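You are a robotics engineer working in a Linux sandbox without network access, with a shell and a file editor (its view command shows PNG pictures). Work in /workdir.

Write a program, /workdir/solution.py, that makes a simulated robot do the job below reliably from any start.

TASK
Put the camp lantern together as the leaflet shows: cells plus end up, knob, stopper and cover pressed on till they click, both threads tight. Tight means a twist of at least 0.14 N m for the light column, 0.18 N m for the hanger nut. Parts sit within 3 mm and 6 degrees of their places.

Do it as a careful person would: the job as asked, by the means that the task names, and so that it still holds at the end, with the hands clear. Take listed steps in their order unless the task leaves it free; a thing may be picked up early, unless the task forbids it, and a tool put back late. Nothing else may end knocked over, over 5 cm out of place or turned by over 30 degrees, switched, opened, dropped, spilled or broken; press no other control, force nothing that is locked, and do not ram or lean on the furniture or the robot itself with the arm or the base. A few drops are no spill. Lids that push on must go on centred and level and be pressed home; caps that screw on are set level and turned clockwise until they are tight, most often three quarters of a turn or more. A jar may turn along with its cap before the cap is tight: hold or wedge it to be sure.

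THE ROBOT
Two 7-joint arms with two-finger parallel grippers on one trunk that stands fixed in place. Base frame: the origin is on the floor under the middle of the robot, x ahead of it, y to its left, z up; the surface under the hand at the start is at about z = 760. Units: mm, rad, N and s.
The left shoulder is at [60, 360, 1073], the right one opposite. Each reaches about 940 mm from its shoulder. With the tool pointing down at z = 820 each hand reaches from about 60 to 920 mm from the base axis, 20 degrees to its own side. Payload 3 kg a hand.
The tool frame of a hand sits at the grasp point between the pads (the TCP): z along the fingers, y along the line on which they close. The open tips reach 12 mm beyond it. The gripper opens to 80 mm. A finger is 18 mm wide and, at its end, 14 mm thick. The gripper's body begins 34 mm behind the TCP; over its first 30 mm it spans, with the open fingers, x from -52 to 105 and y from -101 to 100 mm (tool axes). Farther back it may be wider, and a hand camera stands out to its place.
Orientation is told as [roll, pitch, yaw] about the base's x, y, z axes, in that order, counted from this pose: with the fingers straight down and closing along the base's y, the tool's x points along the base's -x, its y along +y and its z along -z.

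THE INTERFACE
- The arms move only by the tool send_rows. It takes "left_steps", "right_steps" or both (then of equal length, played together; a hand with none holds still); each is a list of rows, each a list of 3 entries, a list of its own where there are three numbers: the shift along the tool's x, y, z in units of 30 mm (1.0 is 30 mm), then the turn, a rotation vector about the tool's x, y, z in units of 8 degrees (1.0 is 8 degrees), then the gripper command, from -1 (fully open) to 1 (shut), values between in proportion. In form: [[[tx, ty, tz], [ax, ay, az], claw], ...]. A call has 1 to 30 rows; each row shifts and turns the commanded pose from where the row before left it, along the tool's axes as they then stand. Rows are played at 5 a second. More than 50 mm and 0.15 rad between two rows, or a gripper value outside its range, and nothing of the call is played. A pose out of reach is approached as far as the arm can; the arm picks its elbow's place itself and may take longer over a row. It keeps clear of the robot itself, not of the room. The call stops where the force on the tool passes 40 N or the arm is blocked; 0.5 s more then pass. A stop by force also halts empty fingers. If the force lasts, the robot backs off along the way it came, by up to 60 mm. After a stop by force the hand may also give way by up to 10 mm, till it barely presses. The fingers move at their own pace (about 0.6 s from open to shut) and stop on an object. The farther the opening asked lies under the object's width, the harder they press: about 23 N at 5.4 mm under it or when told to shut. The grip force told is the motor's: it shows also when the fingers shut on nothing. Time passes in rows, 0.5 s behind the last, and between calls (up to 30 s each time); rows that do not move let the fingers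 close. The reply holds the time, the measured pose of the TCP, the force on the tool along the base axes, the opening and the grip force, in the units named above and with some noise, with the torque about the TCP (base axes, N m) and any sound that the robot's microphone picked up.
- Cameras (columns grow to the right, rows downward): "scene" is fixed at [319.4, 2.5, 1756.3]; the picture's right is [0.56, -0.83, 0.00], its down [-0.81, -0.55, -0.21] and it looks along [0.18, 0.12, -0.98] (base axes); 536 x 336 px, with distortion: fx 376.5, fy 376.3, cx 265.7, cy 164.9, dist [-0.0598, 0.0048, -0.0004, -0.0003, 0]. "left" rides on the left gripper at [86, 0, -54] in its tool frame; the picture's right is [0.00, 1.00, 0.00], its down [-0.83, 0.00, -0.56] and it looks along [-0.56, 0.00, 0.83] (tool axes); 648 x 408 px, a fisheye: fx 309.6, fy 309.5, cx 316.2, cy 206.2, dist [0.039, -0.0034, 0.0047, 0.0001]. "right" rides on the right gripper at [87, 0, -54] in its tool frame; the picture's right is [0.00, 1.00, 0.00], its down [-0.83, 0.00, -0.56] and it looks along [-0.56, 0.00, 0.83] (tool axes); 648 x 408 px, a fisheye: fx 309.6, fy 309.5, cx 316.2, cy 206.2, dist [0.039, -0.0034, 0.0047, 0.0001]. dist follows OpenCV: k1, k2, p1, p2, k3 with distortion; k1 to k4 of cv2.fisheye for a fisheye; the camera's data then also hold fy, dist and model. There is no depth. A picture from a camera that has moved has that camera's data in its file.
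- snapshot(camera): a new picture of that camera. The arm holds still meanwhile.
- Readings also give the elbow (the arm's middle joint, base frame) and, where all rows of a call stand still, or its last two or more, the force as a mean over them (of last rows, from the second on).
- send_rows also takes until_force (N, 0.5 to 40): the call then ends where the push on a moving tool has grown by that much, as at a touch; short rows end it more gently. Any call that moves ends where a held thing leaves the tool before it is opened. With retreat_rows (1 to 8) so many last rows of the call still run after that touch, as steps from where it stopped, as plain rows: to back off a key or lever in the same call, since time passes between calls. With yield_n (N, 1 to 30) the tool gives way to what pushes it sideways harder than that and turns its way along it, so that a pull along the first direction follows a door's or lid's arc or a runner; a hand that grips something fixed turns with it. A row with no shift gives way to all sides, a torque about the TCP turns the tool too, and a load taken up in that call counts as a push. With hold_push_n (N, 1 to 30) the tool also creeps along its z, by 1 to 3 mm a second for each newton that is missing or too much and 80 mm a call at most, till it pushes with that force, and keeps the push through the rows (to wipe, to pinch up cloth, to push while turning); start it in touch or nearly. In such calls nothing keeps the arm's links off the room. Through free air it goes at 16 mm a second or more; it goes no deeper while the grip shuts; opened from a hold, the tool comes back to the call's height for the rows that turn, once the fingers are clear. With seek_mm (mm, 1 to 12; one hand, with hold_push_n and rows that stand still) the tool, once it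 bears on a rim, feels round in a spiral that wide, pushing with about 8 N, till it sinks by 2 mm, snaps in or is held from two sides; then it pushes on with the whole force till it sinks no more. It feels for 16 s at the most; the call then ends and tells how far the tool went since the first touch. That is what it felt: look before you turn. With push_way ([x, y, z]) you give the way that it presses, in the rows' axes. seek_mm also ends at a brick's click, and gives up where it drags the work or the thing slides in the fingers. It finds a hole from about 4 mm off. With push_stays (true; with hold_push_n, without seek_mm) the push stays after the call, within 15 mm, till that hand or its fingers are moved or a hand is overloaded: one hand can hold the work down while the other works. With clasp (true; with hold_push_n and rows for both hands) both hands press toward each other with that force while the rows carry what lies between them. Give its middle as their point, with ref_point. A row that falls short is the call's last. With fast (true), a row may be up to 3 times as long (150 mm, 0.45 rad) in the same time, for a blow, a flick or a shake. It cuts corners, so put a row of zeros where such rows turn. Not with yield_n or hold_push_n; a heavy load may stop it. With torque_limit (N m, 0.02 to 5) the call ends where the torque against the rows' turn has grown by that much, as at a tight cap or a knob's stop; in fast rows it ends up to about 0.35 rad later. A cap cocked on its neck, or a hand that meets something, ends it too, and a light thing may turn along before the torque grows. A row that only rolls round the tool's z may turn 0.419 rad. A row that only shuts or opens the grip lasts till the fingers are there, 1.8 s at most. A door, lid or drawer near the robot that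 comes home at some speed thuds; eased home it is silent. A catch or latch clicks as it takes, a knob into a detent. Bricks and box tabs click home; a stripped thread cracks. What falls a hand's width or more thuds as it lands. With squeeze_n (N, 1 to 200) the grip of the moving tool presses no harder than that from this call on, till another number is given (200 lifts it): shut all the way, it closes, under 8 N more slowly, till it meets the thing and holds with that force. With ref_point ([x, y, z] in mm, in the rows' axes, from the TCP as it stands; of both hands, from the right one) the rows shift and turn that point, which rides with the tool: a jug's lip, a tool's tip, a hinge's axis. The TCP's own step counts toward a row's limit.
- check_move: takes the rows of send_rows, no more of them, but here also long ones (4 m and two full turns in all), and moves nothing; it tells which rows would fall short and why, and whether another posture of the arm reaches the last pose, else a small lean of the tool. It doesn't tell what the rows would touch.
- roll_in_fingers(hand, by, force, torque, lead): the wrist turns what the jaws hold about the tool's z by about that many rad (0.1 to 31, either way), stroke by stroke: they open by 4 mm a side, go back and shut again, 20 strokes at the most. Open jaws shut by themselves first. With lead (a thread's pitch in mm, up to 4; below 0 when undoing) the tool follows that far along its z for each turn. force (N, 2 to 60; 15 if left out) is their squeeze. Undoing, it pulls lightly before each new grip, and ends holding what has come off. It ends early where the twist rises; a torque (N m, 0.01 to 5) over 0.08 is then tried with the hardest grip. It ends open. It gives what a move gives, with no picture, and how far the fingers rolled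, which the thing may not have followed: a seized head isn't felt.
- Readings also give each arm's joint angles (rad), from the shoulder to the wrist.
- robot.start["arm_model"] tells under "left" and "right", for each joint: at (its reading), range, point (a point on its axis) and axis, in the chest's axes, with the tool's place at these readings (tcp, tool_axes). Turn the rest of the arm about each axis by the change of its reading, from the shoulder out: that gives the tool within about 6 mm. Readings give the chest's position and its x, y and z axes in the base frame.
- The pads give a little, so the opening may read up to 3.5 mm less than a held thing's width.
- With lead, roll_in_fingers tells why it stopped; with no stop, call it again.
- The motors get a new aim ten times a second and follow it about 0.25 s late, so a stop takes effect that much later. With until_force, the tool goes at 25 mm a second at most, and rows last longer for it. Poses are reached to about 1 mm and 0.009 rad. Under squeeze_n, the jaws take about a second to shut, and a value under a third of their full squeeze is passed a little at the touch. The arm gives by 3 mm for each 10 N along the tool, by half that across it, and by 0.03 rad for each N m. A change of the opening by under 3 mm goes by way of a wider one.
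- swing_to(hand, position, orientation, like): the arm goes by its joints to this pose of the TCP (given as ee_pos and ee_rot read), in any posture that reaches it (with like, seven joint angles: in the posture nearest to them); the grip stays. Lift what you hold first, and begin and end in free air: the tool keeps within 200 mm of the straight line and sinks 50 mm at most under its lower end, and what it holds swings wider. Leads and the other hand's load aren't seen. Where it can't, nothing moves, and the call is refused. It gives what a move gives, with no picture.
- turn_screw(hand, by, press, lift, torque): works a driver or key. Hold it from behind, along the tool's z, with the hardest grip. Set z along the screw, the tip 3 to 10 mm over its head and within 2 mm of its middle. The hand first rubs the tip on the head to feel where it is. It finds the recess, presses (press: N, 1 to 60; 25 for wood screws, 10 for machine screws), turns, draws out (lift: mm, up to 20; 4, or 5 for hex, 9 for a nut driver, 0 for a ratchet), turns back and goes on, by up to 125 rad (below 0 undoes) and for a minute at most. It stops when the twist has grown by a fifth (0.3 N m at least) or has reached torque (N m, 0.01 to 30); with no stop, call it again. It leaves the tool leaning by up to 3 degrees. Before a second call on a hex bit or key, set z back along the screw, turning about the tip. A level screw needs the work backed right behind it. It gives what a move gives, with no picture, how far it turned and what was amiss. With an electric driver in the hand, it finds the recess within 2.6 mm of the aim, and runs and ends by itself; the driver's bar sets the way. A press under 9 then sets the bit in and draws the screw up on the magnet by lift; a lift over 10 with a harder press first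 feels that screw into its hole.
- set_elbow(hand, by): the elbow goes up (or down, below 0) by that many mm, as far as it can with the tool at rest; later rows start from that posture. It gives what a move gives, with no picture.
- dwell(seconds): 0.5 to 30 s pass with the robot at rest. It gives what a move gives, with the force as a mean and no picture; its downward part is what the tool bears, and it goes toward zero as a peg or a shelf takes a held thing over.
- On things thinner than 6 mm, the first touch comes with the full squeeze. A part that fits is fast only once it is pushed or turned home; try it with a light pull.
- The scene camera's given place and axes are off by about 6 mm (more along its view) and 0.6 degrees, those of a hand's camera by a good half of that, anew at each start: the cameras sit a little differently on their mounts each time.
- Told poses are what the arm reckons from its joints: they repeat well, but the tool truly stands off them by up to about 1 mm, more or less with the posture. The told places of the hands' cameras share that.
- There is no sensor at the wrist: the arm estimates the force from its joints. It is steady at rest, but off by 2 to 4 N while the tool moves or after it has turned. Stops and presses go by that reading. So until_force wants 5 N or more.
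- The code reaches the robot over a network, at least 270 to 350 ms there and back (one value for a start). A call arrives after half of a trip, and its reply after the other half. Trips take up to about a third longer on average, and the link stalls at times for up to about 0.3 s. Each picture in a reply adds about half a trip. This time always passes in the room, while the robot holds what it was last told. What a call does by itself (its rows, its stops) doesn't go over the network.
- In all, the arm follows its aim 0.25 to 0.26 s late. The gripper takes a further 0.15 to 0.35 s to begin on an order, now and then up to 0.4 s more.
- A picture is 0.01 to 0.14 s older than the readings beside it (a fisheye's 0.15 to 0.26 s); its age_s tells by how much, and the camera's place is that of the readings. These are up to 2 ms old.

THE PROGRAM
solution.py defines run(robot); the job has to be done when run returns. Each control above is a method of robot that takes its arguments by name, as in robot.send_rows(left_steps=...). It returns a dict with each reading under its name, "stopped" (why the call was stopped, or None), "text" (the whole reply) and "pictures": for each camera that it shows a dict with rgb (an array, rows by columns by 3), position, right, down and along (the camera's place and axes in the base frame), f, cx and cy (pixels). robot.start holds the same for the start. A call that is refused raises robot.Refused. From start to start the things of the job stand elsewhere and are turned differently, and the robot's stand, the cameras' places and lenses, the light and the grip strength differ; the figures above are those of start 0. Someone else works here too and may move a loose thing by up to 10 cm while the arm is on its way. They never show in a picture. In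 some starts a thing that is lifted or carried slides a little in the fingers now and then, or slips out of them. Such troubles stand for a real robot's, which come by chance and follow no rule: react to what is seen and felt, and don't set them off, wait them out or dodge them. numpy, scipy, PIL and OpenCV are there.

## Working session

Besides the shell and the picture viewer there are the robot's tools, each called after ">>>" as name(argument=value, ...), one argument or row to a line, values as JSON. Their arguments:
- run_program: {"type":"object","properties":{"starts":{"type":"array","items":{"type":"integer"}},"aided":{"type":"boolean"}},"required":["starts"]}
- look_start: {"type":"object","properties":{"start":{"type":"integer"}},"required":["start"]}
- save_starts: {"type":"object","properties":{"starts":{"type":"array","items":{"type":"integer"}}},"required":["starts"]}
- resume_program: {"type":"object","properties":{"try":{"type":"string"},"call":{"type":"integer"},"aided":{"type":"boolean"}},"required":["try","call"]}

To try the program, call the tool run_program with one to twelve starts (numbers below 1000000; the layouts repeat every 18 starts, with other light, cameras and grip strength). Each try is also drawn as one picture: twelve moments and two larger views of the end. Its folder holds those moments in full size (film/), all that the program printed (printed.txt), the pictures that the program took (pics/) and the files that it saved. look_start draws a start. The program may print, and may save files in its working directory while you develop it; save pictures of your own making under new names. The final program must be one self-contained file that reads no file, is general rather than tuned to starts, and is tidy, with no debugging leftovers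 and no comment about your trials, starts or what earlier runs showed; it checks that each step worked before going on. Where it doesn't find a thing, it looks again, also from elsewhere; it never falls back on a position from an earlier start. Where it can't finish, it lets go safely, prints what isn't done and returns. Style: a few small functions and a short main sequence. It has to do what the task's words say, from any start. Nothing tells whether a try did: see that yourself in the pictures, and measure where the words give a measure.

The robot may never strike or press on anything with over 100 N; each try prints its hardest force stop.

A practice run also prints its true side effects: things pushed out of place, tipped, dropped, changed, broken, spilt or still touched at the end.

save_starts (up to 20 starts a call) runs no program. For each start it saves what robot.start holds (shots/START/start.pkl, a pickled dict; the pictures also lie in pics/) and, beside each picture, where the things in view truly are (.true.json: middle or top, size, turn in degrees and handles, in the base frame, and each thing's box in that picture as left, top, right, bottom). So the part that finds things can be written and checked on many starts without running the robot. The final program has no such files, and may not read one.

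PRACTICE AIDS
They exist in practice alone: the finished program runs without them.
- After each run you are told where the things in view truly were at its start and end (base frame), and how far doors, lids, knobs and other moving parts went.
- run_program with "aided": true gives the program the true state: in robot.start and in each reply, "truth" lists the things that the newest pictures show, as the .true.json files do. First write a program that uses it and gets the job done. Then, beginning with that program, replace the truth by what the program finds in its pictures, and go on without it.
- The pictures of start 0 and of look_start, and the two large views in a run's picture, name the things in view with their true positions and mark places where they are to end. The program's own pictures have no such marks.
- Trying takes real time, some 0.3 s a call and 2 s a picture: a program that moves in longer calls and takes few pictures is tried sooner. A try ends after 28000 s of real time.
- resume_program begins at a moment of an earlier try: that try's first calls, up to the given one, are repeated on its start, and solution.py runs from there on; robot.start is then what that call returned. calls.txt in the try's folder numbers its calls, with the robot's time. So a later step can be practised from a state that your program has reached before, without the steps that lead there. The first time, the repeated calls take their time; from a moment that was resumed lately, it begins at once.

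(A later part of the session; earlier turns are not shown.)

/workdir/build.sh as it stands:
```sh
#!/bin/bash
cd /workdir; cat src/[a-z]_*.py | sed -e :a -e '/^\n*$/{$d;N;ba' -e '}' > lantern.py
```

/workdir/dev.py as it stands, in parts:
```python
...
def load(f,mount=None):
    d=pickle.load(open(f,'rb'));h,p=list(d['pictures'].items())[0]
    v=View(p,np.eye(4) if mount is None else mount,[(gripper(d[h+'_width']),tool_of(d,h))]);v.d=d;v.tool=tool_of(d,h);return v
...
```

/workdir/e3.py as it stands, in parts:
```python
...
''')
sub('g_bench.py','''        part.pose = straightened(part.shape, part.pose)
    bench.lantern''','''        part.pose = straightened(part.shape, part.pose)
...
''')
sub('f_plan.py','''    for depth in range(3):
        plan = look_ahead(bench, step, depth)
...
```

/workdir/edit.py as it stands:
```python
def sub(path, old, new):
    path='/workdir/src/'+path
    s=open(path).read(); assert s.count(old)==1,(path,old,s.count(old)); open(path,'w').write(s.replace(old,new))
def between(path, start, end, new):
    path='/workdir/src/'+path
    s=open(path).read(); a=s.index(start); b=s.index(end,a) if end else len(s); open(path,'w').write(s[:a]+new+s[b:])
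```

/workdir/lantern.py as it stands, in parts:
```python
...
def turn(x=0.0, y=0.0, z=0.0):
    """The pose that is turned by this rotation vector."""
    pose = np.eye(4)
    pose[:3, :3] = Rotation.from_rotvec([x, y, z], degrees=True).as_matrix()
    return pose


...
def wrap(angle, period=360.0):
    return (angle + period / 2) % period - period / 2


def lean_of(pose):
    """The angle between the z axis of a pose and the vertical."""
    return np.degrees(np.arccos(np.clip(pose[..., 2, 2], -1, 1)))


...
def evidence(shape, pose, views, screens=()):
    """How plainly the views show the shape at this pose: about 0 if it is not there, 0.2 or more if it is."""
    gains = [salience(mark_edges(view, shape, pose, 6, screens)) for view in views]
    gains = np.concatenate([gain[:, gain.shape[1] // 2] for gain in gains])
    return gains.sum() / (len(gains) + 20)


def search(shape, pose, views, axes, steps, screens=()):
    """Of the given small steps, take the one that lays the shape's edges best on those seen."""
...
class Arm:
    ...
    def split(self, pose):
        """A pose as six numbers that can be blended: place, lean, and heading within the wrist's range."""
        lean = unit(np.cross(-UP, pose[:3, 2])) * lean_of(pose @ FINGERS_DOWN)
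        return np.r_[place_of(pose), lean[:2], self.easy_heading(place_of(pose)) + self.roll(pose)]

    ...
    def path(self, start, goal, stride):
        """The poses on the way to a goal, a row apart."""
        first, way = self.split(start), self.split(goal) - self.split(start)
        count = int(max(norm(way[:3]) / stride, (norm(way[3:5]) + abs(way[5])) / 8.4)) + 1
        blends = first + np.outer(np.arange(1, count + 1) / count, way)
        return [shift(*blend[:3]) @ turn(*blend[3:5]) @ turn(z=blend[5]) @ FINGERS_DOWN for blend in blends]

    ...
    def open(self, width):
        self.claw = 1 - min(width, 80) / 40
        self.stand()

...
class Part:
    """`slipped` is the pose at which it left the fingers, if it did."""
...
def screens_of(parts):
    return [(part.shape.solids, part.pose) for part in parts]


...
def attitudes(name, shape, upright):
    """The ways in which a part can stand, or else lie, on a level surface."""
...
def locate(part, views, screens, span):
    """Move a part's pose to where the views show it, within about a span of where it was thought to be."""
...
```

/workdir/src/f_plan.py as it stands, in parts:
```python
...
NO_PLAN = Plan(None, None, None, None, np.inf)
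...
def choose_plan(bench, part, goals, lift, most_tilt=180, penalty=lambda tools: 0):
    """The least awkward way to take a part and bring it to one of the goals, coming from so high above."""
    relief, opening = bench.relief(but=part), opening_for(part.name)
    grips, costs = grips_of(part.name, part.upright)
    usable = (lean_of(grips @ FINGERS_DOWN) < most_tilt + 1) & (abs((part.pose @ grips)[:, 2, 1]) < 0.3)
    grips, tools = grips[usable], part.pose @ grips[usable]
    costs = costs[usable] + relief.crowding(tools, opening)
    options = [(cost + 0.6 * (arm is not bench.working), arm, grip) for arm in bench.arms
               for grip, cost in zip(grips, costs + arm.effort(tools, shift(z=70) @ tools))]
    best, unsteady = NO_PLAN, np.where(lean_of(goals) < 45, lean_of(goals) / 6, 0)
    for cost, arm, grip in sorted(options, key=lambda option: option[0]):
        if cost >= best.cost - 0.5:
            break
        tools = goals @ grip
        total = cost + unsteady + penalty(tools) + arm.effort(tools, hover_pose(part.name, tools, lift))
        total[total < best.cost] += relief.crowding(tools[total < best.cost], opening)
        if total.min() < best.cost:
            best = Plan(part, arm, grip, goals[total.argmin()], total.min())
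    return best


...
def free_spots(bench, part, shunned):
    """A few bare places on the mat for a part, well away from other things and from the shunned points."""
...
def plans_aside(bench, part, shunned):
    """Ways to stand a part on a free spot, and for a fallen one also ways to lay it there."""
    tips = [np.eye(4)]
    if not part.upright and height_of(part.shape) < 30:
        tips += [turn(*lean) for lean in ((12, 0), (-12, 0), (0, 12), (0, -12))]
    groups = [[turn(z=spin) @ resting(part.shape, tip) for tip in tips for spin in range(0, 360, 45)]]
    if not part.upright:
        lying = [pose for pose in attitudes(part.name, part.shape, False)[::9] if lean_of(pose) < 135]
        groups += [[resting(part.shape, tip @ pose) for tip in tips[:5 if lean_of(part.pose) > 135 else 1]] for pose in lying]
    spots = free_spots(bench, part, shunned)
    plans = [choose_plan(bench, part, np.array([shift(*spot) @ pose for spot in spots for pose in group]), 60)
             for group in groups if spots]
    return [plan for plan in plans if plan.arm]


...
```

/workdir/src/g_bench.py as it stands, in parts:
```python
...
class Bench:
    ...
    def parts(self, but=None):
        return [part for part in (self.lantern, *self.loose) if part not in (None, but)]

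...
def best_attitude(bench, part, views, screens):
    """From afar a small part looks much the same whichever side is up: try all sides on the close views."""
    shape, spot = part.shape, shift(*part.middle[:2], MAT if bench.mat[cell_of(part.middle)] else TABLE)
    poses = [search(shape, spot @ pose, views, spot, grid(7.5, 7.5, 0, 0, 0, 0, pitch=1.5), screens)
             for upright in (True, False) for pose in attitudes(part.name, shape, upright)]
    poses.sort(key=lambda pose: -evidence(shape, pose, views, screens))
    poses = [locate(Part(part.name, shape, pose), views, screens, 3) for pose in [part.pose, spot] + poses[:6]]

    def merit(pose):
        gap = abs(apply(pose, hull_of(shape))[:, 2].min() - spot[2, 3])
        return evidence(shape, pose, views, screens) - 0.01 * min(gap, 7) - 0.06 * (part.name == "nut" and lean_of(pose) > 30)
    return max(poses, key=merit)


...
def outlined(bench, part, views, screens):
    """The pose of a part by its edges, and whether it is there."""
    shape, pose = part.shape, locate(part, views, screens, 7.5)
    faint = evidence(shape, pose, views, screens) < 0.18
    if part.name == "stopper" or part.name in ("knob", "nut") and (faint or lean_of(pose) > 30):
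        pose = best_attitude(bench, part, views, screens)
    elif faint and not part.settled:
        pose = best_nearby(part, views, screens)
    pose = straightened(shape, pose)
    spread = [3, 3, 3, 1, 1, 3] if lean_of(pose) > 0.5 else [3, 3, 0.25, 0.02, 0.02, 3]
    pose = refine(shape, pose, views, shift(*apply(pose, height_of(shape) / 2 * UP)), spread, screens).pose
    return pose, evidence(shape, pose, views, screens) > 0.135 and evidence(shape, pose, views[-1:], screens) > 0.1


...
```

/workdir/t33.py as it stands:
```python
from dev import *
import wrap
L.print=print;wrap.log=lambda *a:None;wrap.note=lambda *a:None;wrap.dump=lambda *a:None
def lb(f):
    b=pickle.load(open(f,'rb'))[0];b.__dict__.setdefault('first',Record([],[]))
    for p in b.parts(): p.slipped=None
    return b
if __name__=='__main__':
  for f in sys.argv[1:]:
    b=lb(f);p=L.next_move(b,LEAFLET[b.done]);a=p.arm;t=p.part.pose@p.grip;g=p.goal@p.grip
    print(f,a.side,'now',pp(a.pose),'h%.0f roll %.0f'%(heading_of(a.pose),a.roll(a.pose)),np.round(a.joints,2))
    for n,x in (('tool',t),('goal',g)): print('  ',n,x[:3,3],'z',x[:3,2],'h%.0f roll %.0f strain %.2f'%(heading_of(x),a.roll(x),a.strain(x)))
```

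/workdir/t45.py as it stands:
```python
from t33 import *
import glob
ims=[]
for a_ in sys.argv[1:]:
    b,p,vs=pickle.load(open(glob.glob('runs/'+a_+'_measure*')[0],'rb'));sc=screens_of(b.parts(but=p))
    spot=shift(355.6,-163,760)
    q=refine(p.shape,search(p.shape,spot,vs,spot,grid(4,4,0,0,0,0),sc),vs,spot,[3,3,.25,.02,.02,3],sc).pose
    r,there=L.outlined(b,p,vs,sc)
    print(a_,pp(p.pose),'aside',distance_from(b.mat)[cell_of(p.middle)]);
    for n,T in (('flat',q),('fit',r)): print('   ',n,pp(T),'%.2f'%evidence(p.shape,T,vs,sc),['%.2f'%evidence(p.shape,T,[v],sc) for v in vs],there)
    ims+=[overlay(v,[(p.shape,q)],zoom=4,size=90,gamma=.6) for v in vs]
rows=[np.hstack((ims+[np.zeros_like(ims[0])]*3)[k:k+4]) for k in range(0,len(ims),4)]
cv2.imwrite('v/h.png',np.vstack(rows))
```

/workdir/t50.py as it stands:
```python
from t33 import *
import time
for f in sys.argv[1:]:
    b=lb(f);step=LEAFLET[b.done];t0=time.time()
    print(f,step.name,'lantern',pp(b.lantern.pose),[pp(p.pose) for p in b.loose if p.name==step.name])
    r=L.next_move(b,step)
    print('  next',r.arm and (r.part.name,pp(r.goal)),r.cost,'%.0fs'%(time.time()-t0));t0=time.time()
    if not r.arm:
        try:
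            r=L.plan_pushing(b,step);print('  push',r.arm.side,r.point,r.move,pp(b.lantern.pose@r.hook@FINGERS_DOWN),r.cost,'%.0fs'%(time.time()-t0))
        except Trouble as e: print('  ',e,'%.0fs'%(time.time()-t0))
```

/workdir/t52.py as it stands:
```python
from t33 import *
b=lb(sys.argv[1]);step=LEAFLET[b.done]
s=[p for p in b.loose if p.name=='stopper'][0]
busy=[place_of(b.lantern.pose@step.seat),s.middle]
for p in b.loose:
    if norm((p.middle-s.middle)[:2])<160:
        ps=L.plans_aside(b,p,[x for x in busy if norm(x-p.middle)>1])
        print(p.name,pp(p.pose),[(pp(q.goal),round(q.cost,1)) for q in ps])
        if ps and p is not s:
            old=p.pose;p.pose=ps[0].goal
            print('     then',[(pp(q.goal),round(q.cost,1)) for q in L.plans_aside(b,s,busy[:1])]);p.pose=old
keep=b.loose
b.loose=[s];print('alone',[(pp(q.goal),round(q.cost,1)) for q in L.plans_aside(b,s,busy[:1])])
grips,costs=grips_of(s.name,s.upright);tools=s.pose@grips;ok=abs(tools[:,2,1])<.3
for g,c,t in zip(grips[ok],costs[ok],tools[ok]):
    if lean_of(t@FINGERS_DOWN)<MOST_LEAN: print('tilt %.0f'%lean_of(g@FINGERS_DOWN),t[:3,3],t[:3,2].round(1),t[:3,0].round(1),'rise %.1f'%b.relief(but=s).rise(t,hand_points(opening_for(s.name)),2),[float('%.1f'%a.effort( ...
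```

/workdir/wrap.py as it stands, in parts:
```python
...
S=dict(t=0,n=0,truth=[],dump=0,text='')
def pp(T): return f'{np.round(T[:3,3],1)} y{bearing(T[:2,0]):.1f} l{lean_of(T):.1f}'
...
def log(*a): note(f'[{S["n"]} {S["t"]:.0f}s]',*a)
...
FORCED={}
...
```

```bash
cd /workdir; python3 - <<'E'
from edit import *
between('f_plan.py','        lying = [pose for pose in attitudes','    spots = free_spots(bench, part, shunned)','''        groups += [[tip @ pose @ turn(z=spin) for tip in tips for spin in (0, 180)]
                   for pose in attitudes(part.name, part.shape, False)[::9] if lean_of(pose) < 135]
''')
sub('f_plan.py','best, unsteady = NO_PLAN, np.where(lean_of(goals) < 45, lean_of(goals) / 6, 0)','best, unsteady = NO_PLAN, abs(wrap(lean_of(goals), 90)) / 6')
sub('f_plan.py','"""Ways to stand a part on a free spot, and for a fallen one also ways to lay it there."""','"""Ways to stand a part on a free spot, and for a fallen one also ways to lay it there. A small one may be let go aslant."""')
E
./build.sh; (python3 t50.py runs/056_start115/d0297_stock.pkl; python3 t52.py runs/056_start115/d0297_stock.pkl | grep -v ^tilt) > o1.txt 2>&1 &
cd /workdir; python3 t45.py 056_start105/d0608 056_start105/d0669 056_start123/d0764 056_start123/d0800; python3 t2.py 25 24; wait; cat o1.txt
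```

```text
056_start105/d0608 [ 359.  -164.8  760.2] yaw 169.2 lean 14.9 aside 13.5
    flat [ 354.4 -163.8  760.1] yaw 0.0 lean 0.0 0.13 ['0.14', '0.09'] False
    fit [ 356.4 -162.8  760. ] yaw 3.9 lean 0.0 0.11 ['0.12', '0.07'] False
056_start105/d0669 [ 359.5 -164.2  760.6] yaw 176.0 lean 12.2 aside 13.5
    flat [ 354.5 -164.1  760. ] yaw -0.0 lean 0.0 0.13 ['0.15', '0.08'] True
    fit [ 358.7 -163.9  761.9] yaw 174.1 lean 10.0 0.14 ['0.15', '0.11'] True
056_start123/d0764 [ 358.6 -164.4  759.8] yaw 162.5 lean 12.8 aside 13.5
    flat [ 356.1 -162.3  760.1] yaw 0.0 lean 0.0 0.14 ['0.11', '0.14'] False
    fit [ 357.7 -163.   760. ] yaw 164.9 lean 0.0 0.13 ['0.13', '0.11'] False
056_start123/d0800 [ 360.1 -163.5  760.3] yaw 176.1 lean 15.9 aside 13.5
    flat [ 355.5 -162.5  760. ] yaw -0.0 lean 0.0 0.11 ['0.14', '0.06'] True
    fit [ 357.9 -163.4  757.6] yaw -178.7 lean 9.7 0.14 ['0.13', '0.11'] True
7 [603. 108.] -172 site 7 1s
6 [666. 107.] 73 site 20 DRAW r [-69.  58.] 6 ->5 roll 56 (0s) stopper:l10(5) 1s
runs/056_start115/d0297_stock.pkl stopper lantern [601.2 107.3 766. ] yaw -172.1 lean 0.0 ['[610.1 247.5 787.2] yaw 16.9 lean 179.0']
  next None 80 19s
   there is no way to fit the stopper 0s
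cell [621.5 221.5 766. ] yaw 2.1 lean 0.0 [('[393.8  -2.2 766. ] yaw 0.0 lean 0.0', np.float64(0.6))]
     then []
cell [641.  319.5 766. ] yaw -4.0 lean 0.0 [('[393.8  -2.2 766. ] yaw 0.0 lean 0.0', np.float64(0.6))]
     then []
cell [641.2 395.7 766. ] yaw 6.9 lean 0.0 [('[393.8  -2.2 766. ] yaw 0.0 lean 0.0', np.float64(0.6))]
     then []
cell [641.2 357.5 766. ] yaw 2.0 lean 0.0 [('[393.8  -2.2 766. ] yaw 0.0 lean 0.0', np.float64(0.6))]
     then []
stopper [610.1 247.5 787.2] yaw 16.9 lean 179.0 []
nut [475.7 175.1 766. ] yaw 8.0 lean 0.0 [('[ 398.2 -146.2  766. ] yaw 0.0 lean 0.0', np.float64(1.2))]
     then []
alone [('[387.   -8.2 777.9] yaw 0.0 lean 102.0', np.float64(5.7)), ('[437.2  40.5 777.9] yaw 90.0 lean 102.0', np.float64(5.7)), ('[445.5  48.8 777.9] yaw -180.0 lean 102.0', np.float64(5.7))]
```

View /workdir/v/h.png

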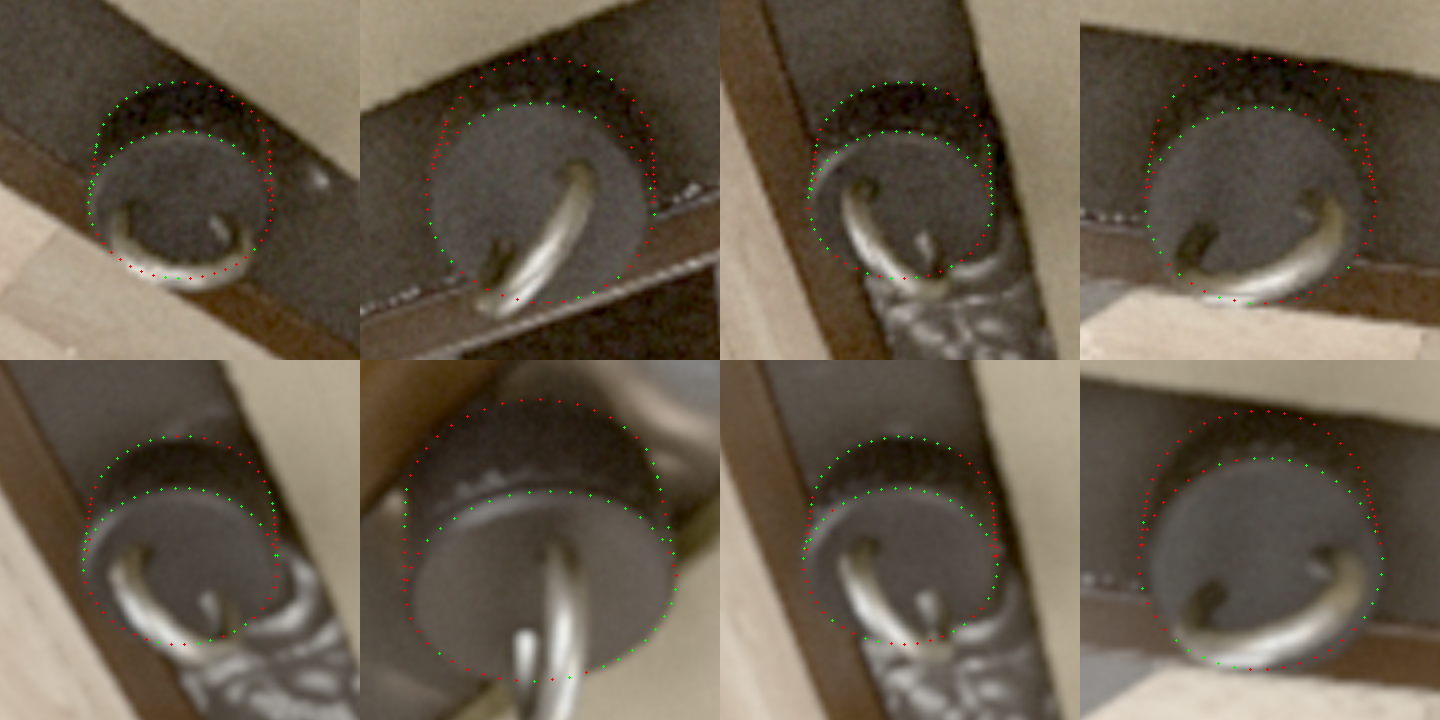

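```bash
cd /workdir; python3 - <<'E'
from edit import *
sub('g_bench.py','''    poses = [locate(Part(part.name, shape, pose), views, screens, 3) for pose in [part.pose, spot] + poses[:6]]
''','''    poses = poses[:2] + [locate(Part(part.name, shape, pose), views, screens, 3) for pose in [part.pose, spot] + poses[:6]]
''')
sub('g_bench.py','''0.01 * min(gap, 7) - 0.06 * (part.name == "nut" and lean_of(pose) > 30)''','''0.01 * min(gap, 7) - 0.002 * min(lean_of(pose), 30) * (part.name == "nut")''')
sub('g_bench.py','''    """The pose of a part by its edges, and whether it is there."""''','''    """The pose of a part by its edges, and whether it is there. The dark nut may show only faintly."""''')
sub('g_bench.py','''    return pose, evidence(shape, pose, views, screens) > 0.135 and evidence(shape, pose, views[-1:], screens) > 0.1
''','''    least = 0.09 if part.name == "nut" else 0.135
    return pose, evidence(shape, pose, views, screens) > least and evidence(shape, pose, views[-1:], screens) > least - 0.035
''')
E
./build.sh; python3 t45.py 056_start105/d0608 056_start105/d0669 056_start123/d0764 056_start123/d0800
cat > t54.py <<'E'
from t33 import *
import glob
for f in sorted(glob.glob('runs/05[456]_*/d*_measure_'+sys.argv[1]+'.pkl')):
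    b,p,vs=pickle.load(open(f,'rb'));sc=screens_of(b.parts(but=p))
    n=int(f.split('/d')[-1][:4]);old=[l for l in open(f.rsplit('/',1)[0]+'/log.txt') if l.startswith(f'[{n} ') and ('measure' in l or 'Trouble' in l)]
    r,there=L.outlined(b,p,vs,sc)
    o=re.search(r'measure \w+ \[(.*?)\] y\S+ l(\S+)',old[0]) if old else None
    if o and there and norm(np.array(o[1].split(),float)-r[:3,3])<.5 and abs(float(o[2])-lean_of(r))<2: continue
    print(f[5:],pp(r),there,'%.2f'%evidence(p.shape,r,vs,sc),'| was',old and old[0][:170].strip())
E
timeout 400 python3 t54.py nut > o1.txt 2>&1 & cd /workdir; timeout 400 python3 t54.py stopper > o2.txt 2>&1; wait; cat o1.txt o2.txt
```

```text
056_start105/d0608 [ 359.  -164.8  760.2] yaw 169.2 lean 14.9 aside 13.5
    flat [ 354.4 -163.8  760.1] yaw 0.0 lean 0.0 0.13 ['0.14', '0.09'] True
    fit [ 356.4 -162.8  760. ] yaw 3.9 lean 0.0 0.11 ['0.12', '0.07'] True
056_start105/d0669 [ 359.5 -164.2  760.6] yaw 176.0 lean 12.2 aside 13.5
    flat [ 354.5 -164.1  760. ] yaw -0.0 lean 0.0 0.13 ['0.15', '0.08'] True
    fit [ 354.5 -164.1  760. ] yaw -0.0 lean 0.0 0.13 ['0.15', '0.08'] True
056_start123/d0764 [ 358.6 -164.4  759.8] yaw 162.5 lean 12.8 aside 13.5
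    flat [ 356.1 -162.3  760.1] yaw 0.0 lean 0.0 0.14 ['0.11', '0.14'] True
    fit [ 356.1 -162.3  760.1] yaw -0.0 lean 0.0 0.14 ['0.11', '0.14'] True
056_start123/d0800 [ 360.1 -163.5  760.3] yaw 176.1 lean 15.9 aside 13.5
    flat [ 355.5 -162.5  760. ] yaw -0.0 lean 0.0 0.11 ['0.14', '0.06'] True
    fit [ 357.9 -163.4  757.6] yaw -178.7 lean 9.7 0.14 ['0.13', '0.11'] True
054_start79/d0090_measure_nut.pkl [481.8 186.  780.6] yaw -79.3 lean 88.6 True 0.10 | was []
055_start88/d0880_measure_nut.pkl [ 596.5 -239.8  780.5] yaw -7.9 lean 88.9 True 0.32 | was [880 1746s]   measure nut [ 596.5 -239.8  779.8] y-7.1 l88.9 moved [ 0.   0.  -0.2  1.5 -1.1 -0. ] ev 0.31 | err [-0.7 -0.1  0.2] yaw -97.0 tilt 90
055_start88/d0997_measure_nut.pkl [ 612.6 -232.6  781.5] yaw -60.5 lean 83.4 True 0.18 | was [997 2014s] Trouble: the nut is not where it was seen.
056_start105/d0608_measure_nut.pkl [ 356.4 -162.8  760. ] yaw 3.9 lean 0.0 True 0.11 | was [608 1088s] Trouble: the nut is not where it was seen.
056_start105/d0669_measure_nut.pkl [ 354.5 -164.1  760. ] yaw -0.0 lean 0.0 True 0.13 | was [669 1253s]   measure nut [ 358.7 -163.9  761.9] y176.0 l10.0 moved [ 0.5 -0.3  1.4  0.3 -2.2 -0. ] ev 0.11 | err [0.8 0.4 1.6] yaw -62.0 tilt 0
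056_start123/d0063_measure_nut.pkl [328.1 390.7 760. ] yaw 2.0 lean 0.0 False 0.08 | was []
056_start123/d0764_measure_nut.pkl [ 356.1 -162.3  760.1] yaw -0.0 lean 0.0 True 0.14 | was [764 1353s] Trouble: the nut is not where it was seen.
055_start97/d0097_measure_stopper.pkl [357.  178.5 770.6] yaw -112.5 lean 90.1 True 0.28 | was [97 216s]   measure stopper [357.  178.5 770. ] y-112.5 l90.1 moved [-0.1 -0.1 -0.5 -0.7  0.1  0.4] ev 0.24 | err [ 0.5 -1.1 -0. ] yaw 160.0 tilt 90
056_start115/d0089_measure_stopper.pkl [356.8 179.7 770.3] yaw -175.3 lean 87.3 True 0.21 | was [89 199s]   measure stopper [356.8 179.7 769.6] y-175.3 l87.3 moved [-11.7   0.8   9.6   7.5  87.1  -5.5] ev 0.19 | err [0.2 1.  0.1] yaw 160.0 tilt 90
056_start115/d0098_measure_stopper.pkl [356.7 179.6 771. ] yaw -84.8 lean 90.5 True 0.22 | was [98 217s]   measure stopper [356.7 179.6 770.1] y-84.8 l90.5 moved [-0.5  0.2  0.1 -0.2  3.2 -0.5] ev 0.22 | err [0.1 0.9 0. ] yaw 160.0 tilt 90
056_start115/d0107_measure_stopper.pkl [357.  179.7 771.5] yaw 13.8 lean 90.9 True 0.21 | was [107 238s]   measure stopper [357.  179.7 770.3] y13.8 l90.9 moved [-0.1 -0.2 -0.2 -0.3  0.3 -1.6] ev 0.20 | err [0.4 1.  0.1] yaw 160.0 tilt 90
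```

```bash
cd /workdir; python3 - <<'E'
from edit import *
sub('g_bench.py','''    least = 0.09 if part.name == "nut" else 0.135
    return pose, evidence(shape, pose, views, screens) > least and evidence(shape, pose, views[-1:], screens) > least - 0.035
''','''    overall, lately = (0.1, 0.05) if part.name == "nut" and lean_of(pose) < 30 else (0.135, 0.1)
    return pose, evidence(shape, pose, views, screens) > overall and evidence(shape, pose, views[-1:], screens) > lately
''')
E
./build.sh; python3 -m pyflakes lantern.py 2>&1 | head; python3 t45.py 056_start105/d0608 | tail -1; python3 t50.py runs/056_start110/d0641_stock.pkl
cat > solution.py <<'E'
import sys; sys.path.insert(0,'/workdir')
import wrap
from wrap import run
wrap.S['most']=9
wrap.FORCED.update({110:[11],108:[2],109:[6],112:[8],116:[13],117:[5],119:[7],120:[3],122:[8],124:[13]})
E
rm -rf src_bak7; cp -r src src_bak7; python3 -c "import solution"; df -h /workdir | tail -1
```

```text
python3.13: No module named pyflakes
    fit [ 356.4 -162.8  760. ] yaw 3.9 lean 0.0 0.11 ['0.12', '0.07'] True
runs/056_start110/d0641_stock.pkl rod lantern [716.2 -46.8 766. ] yaw 76.5 lean 0.0 ['[ 661.5 -122.   770.9] yaw -21.5 lean 89.9']
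  next None 80 2s
  push right [-46.   0.  26.] [15.2 63.2 -0. ] [ 701.1 -109.9  797.8] yaw 76.5 lean 30.0 33.994076088867466 4s
/dev/vda        252G   20G   62G  24% /
```

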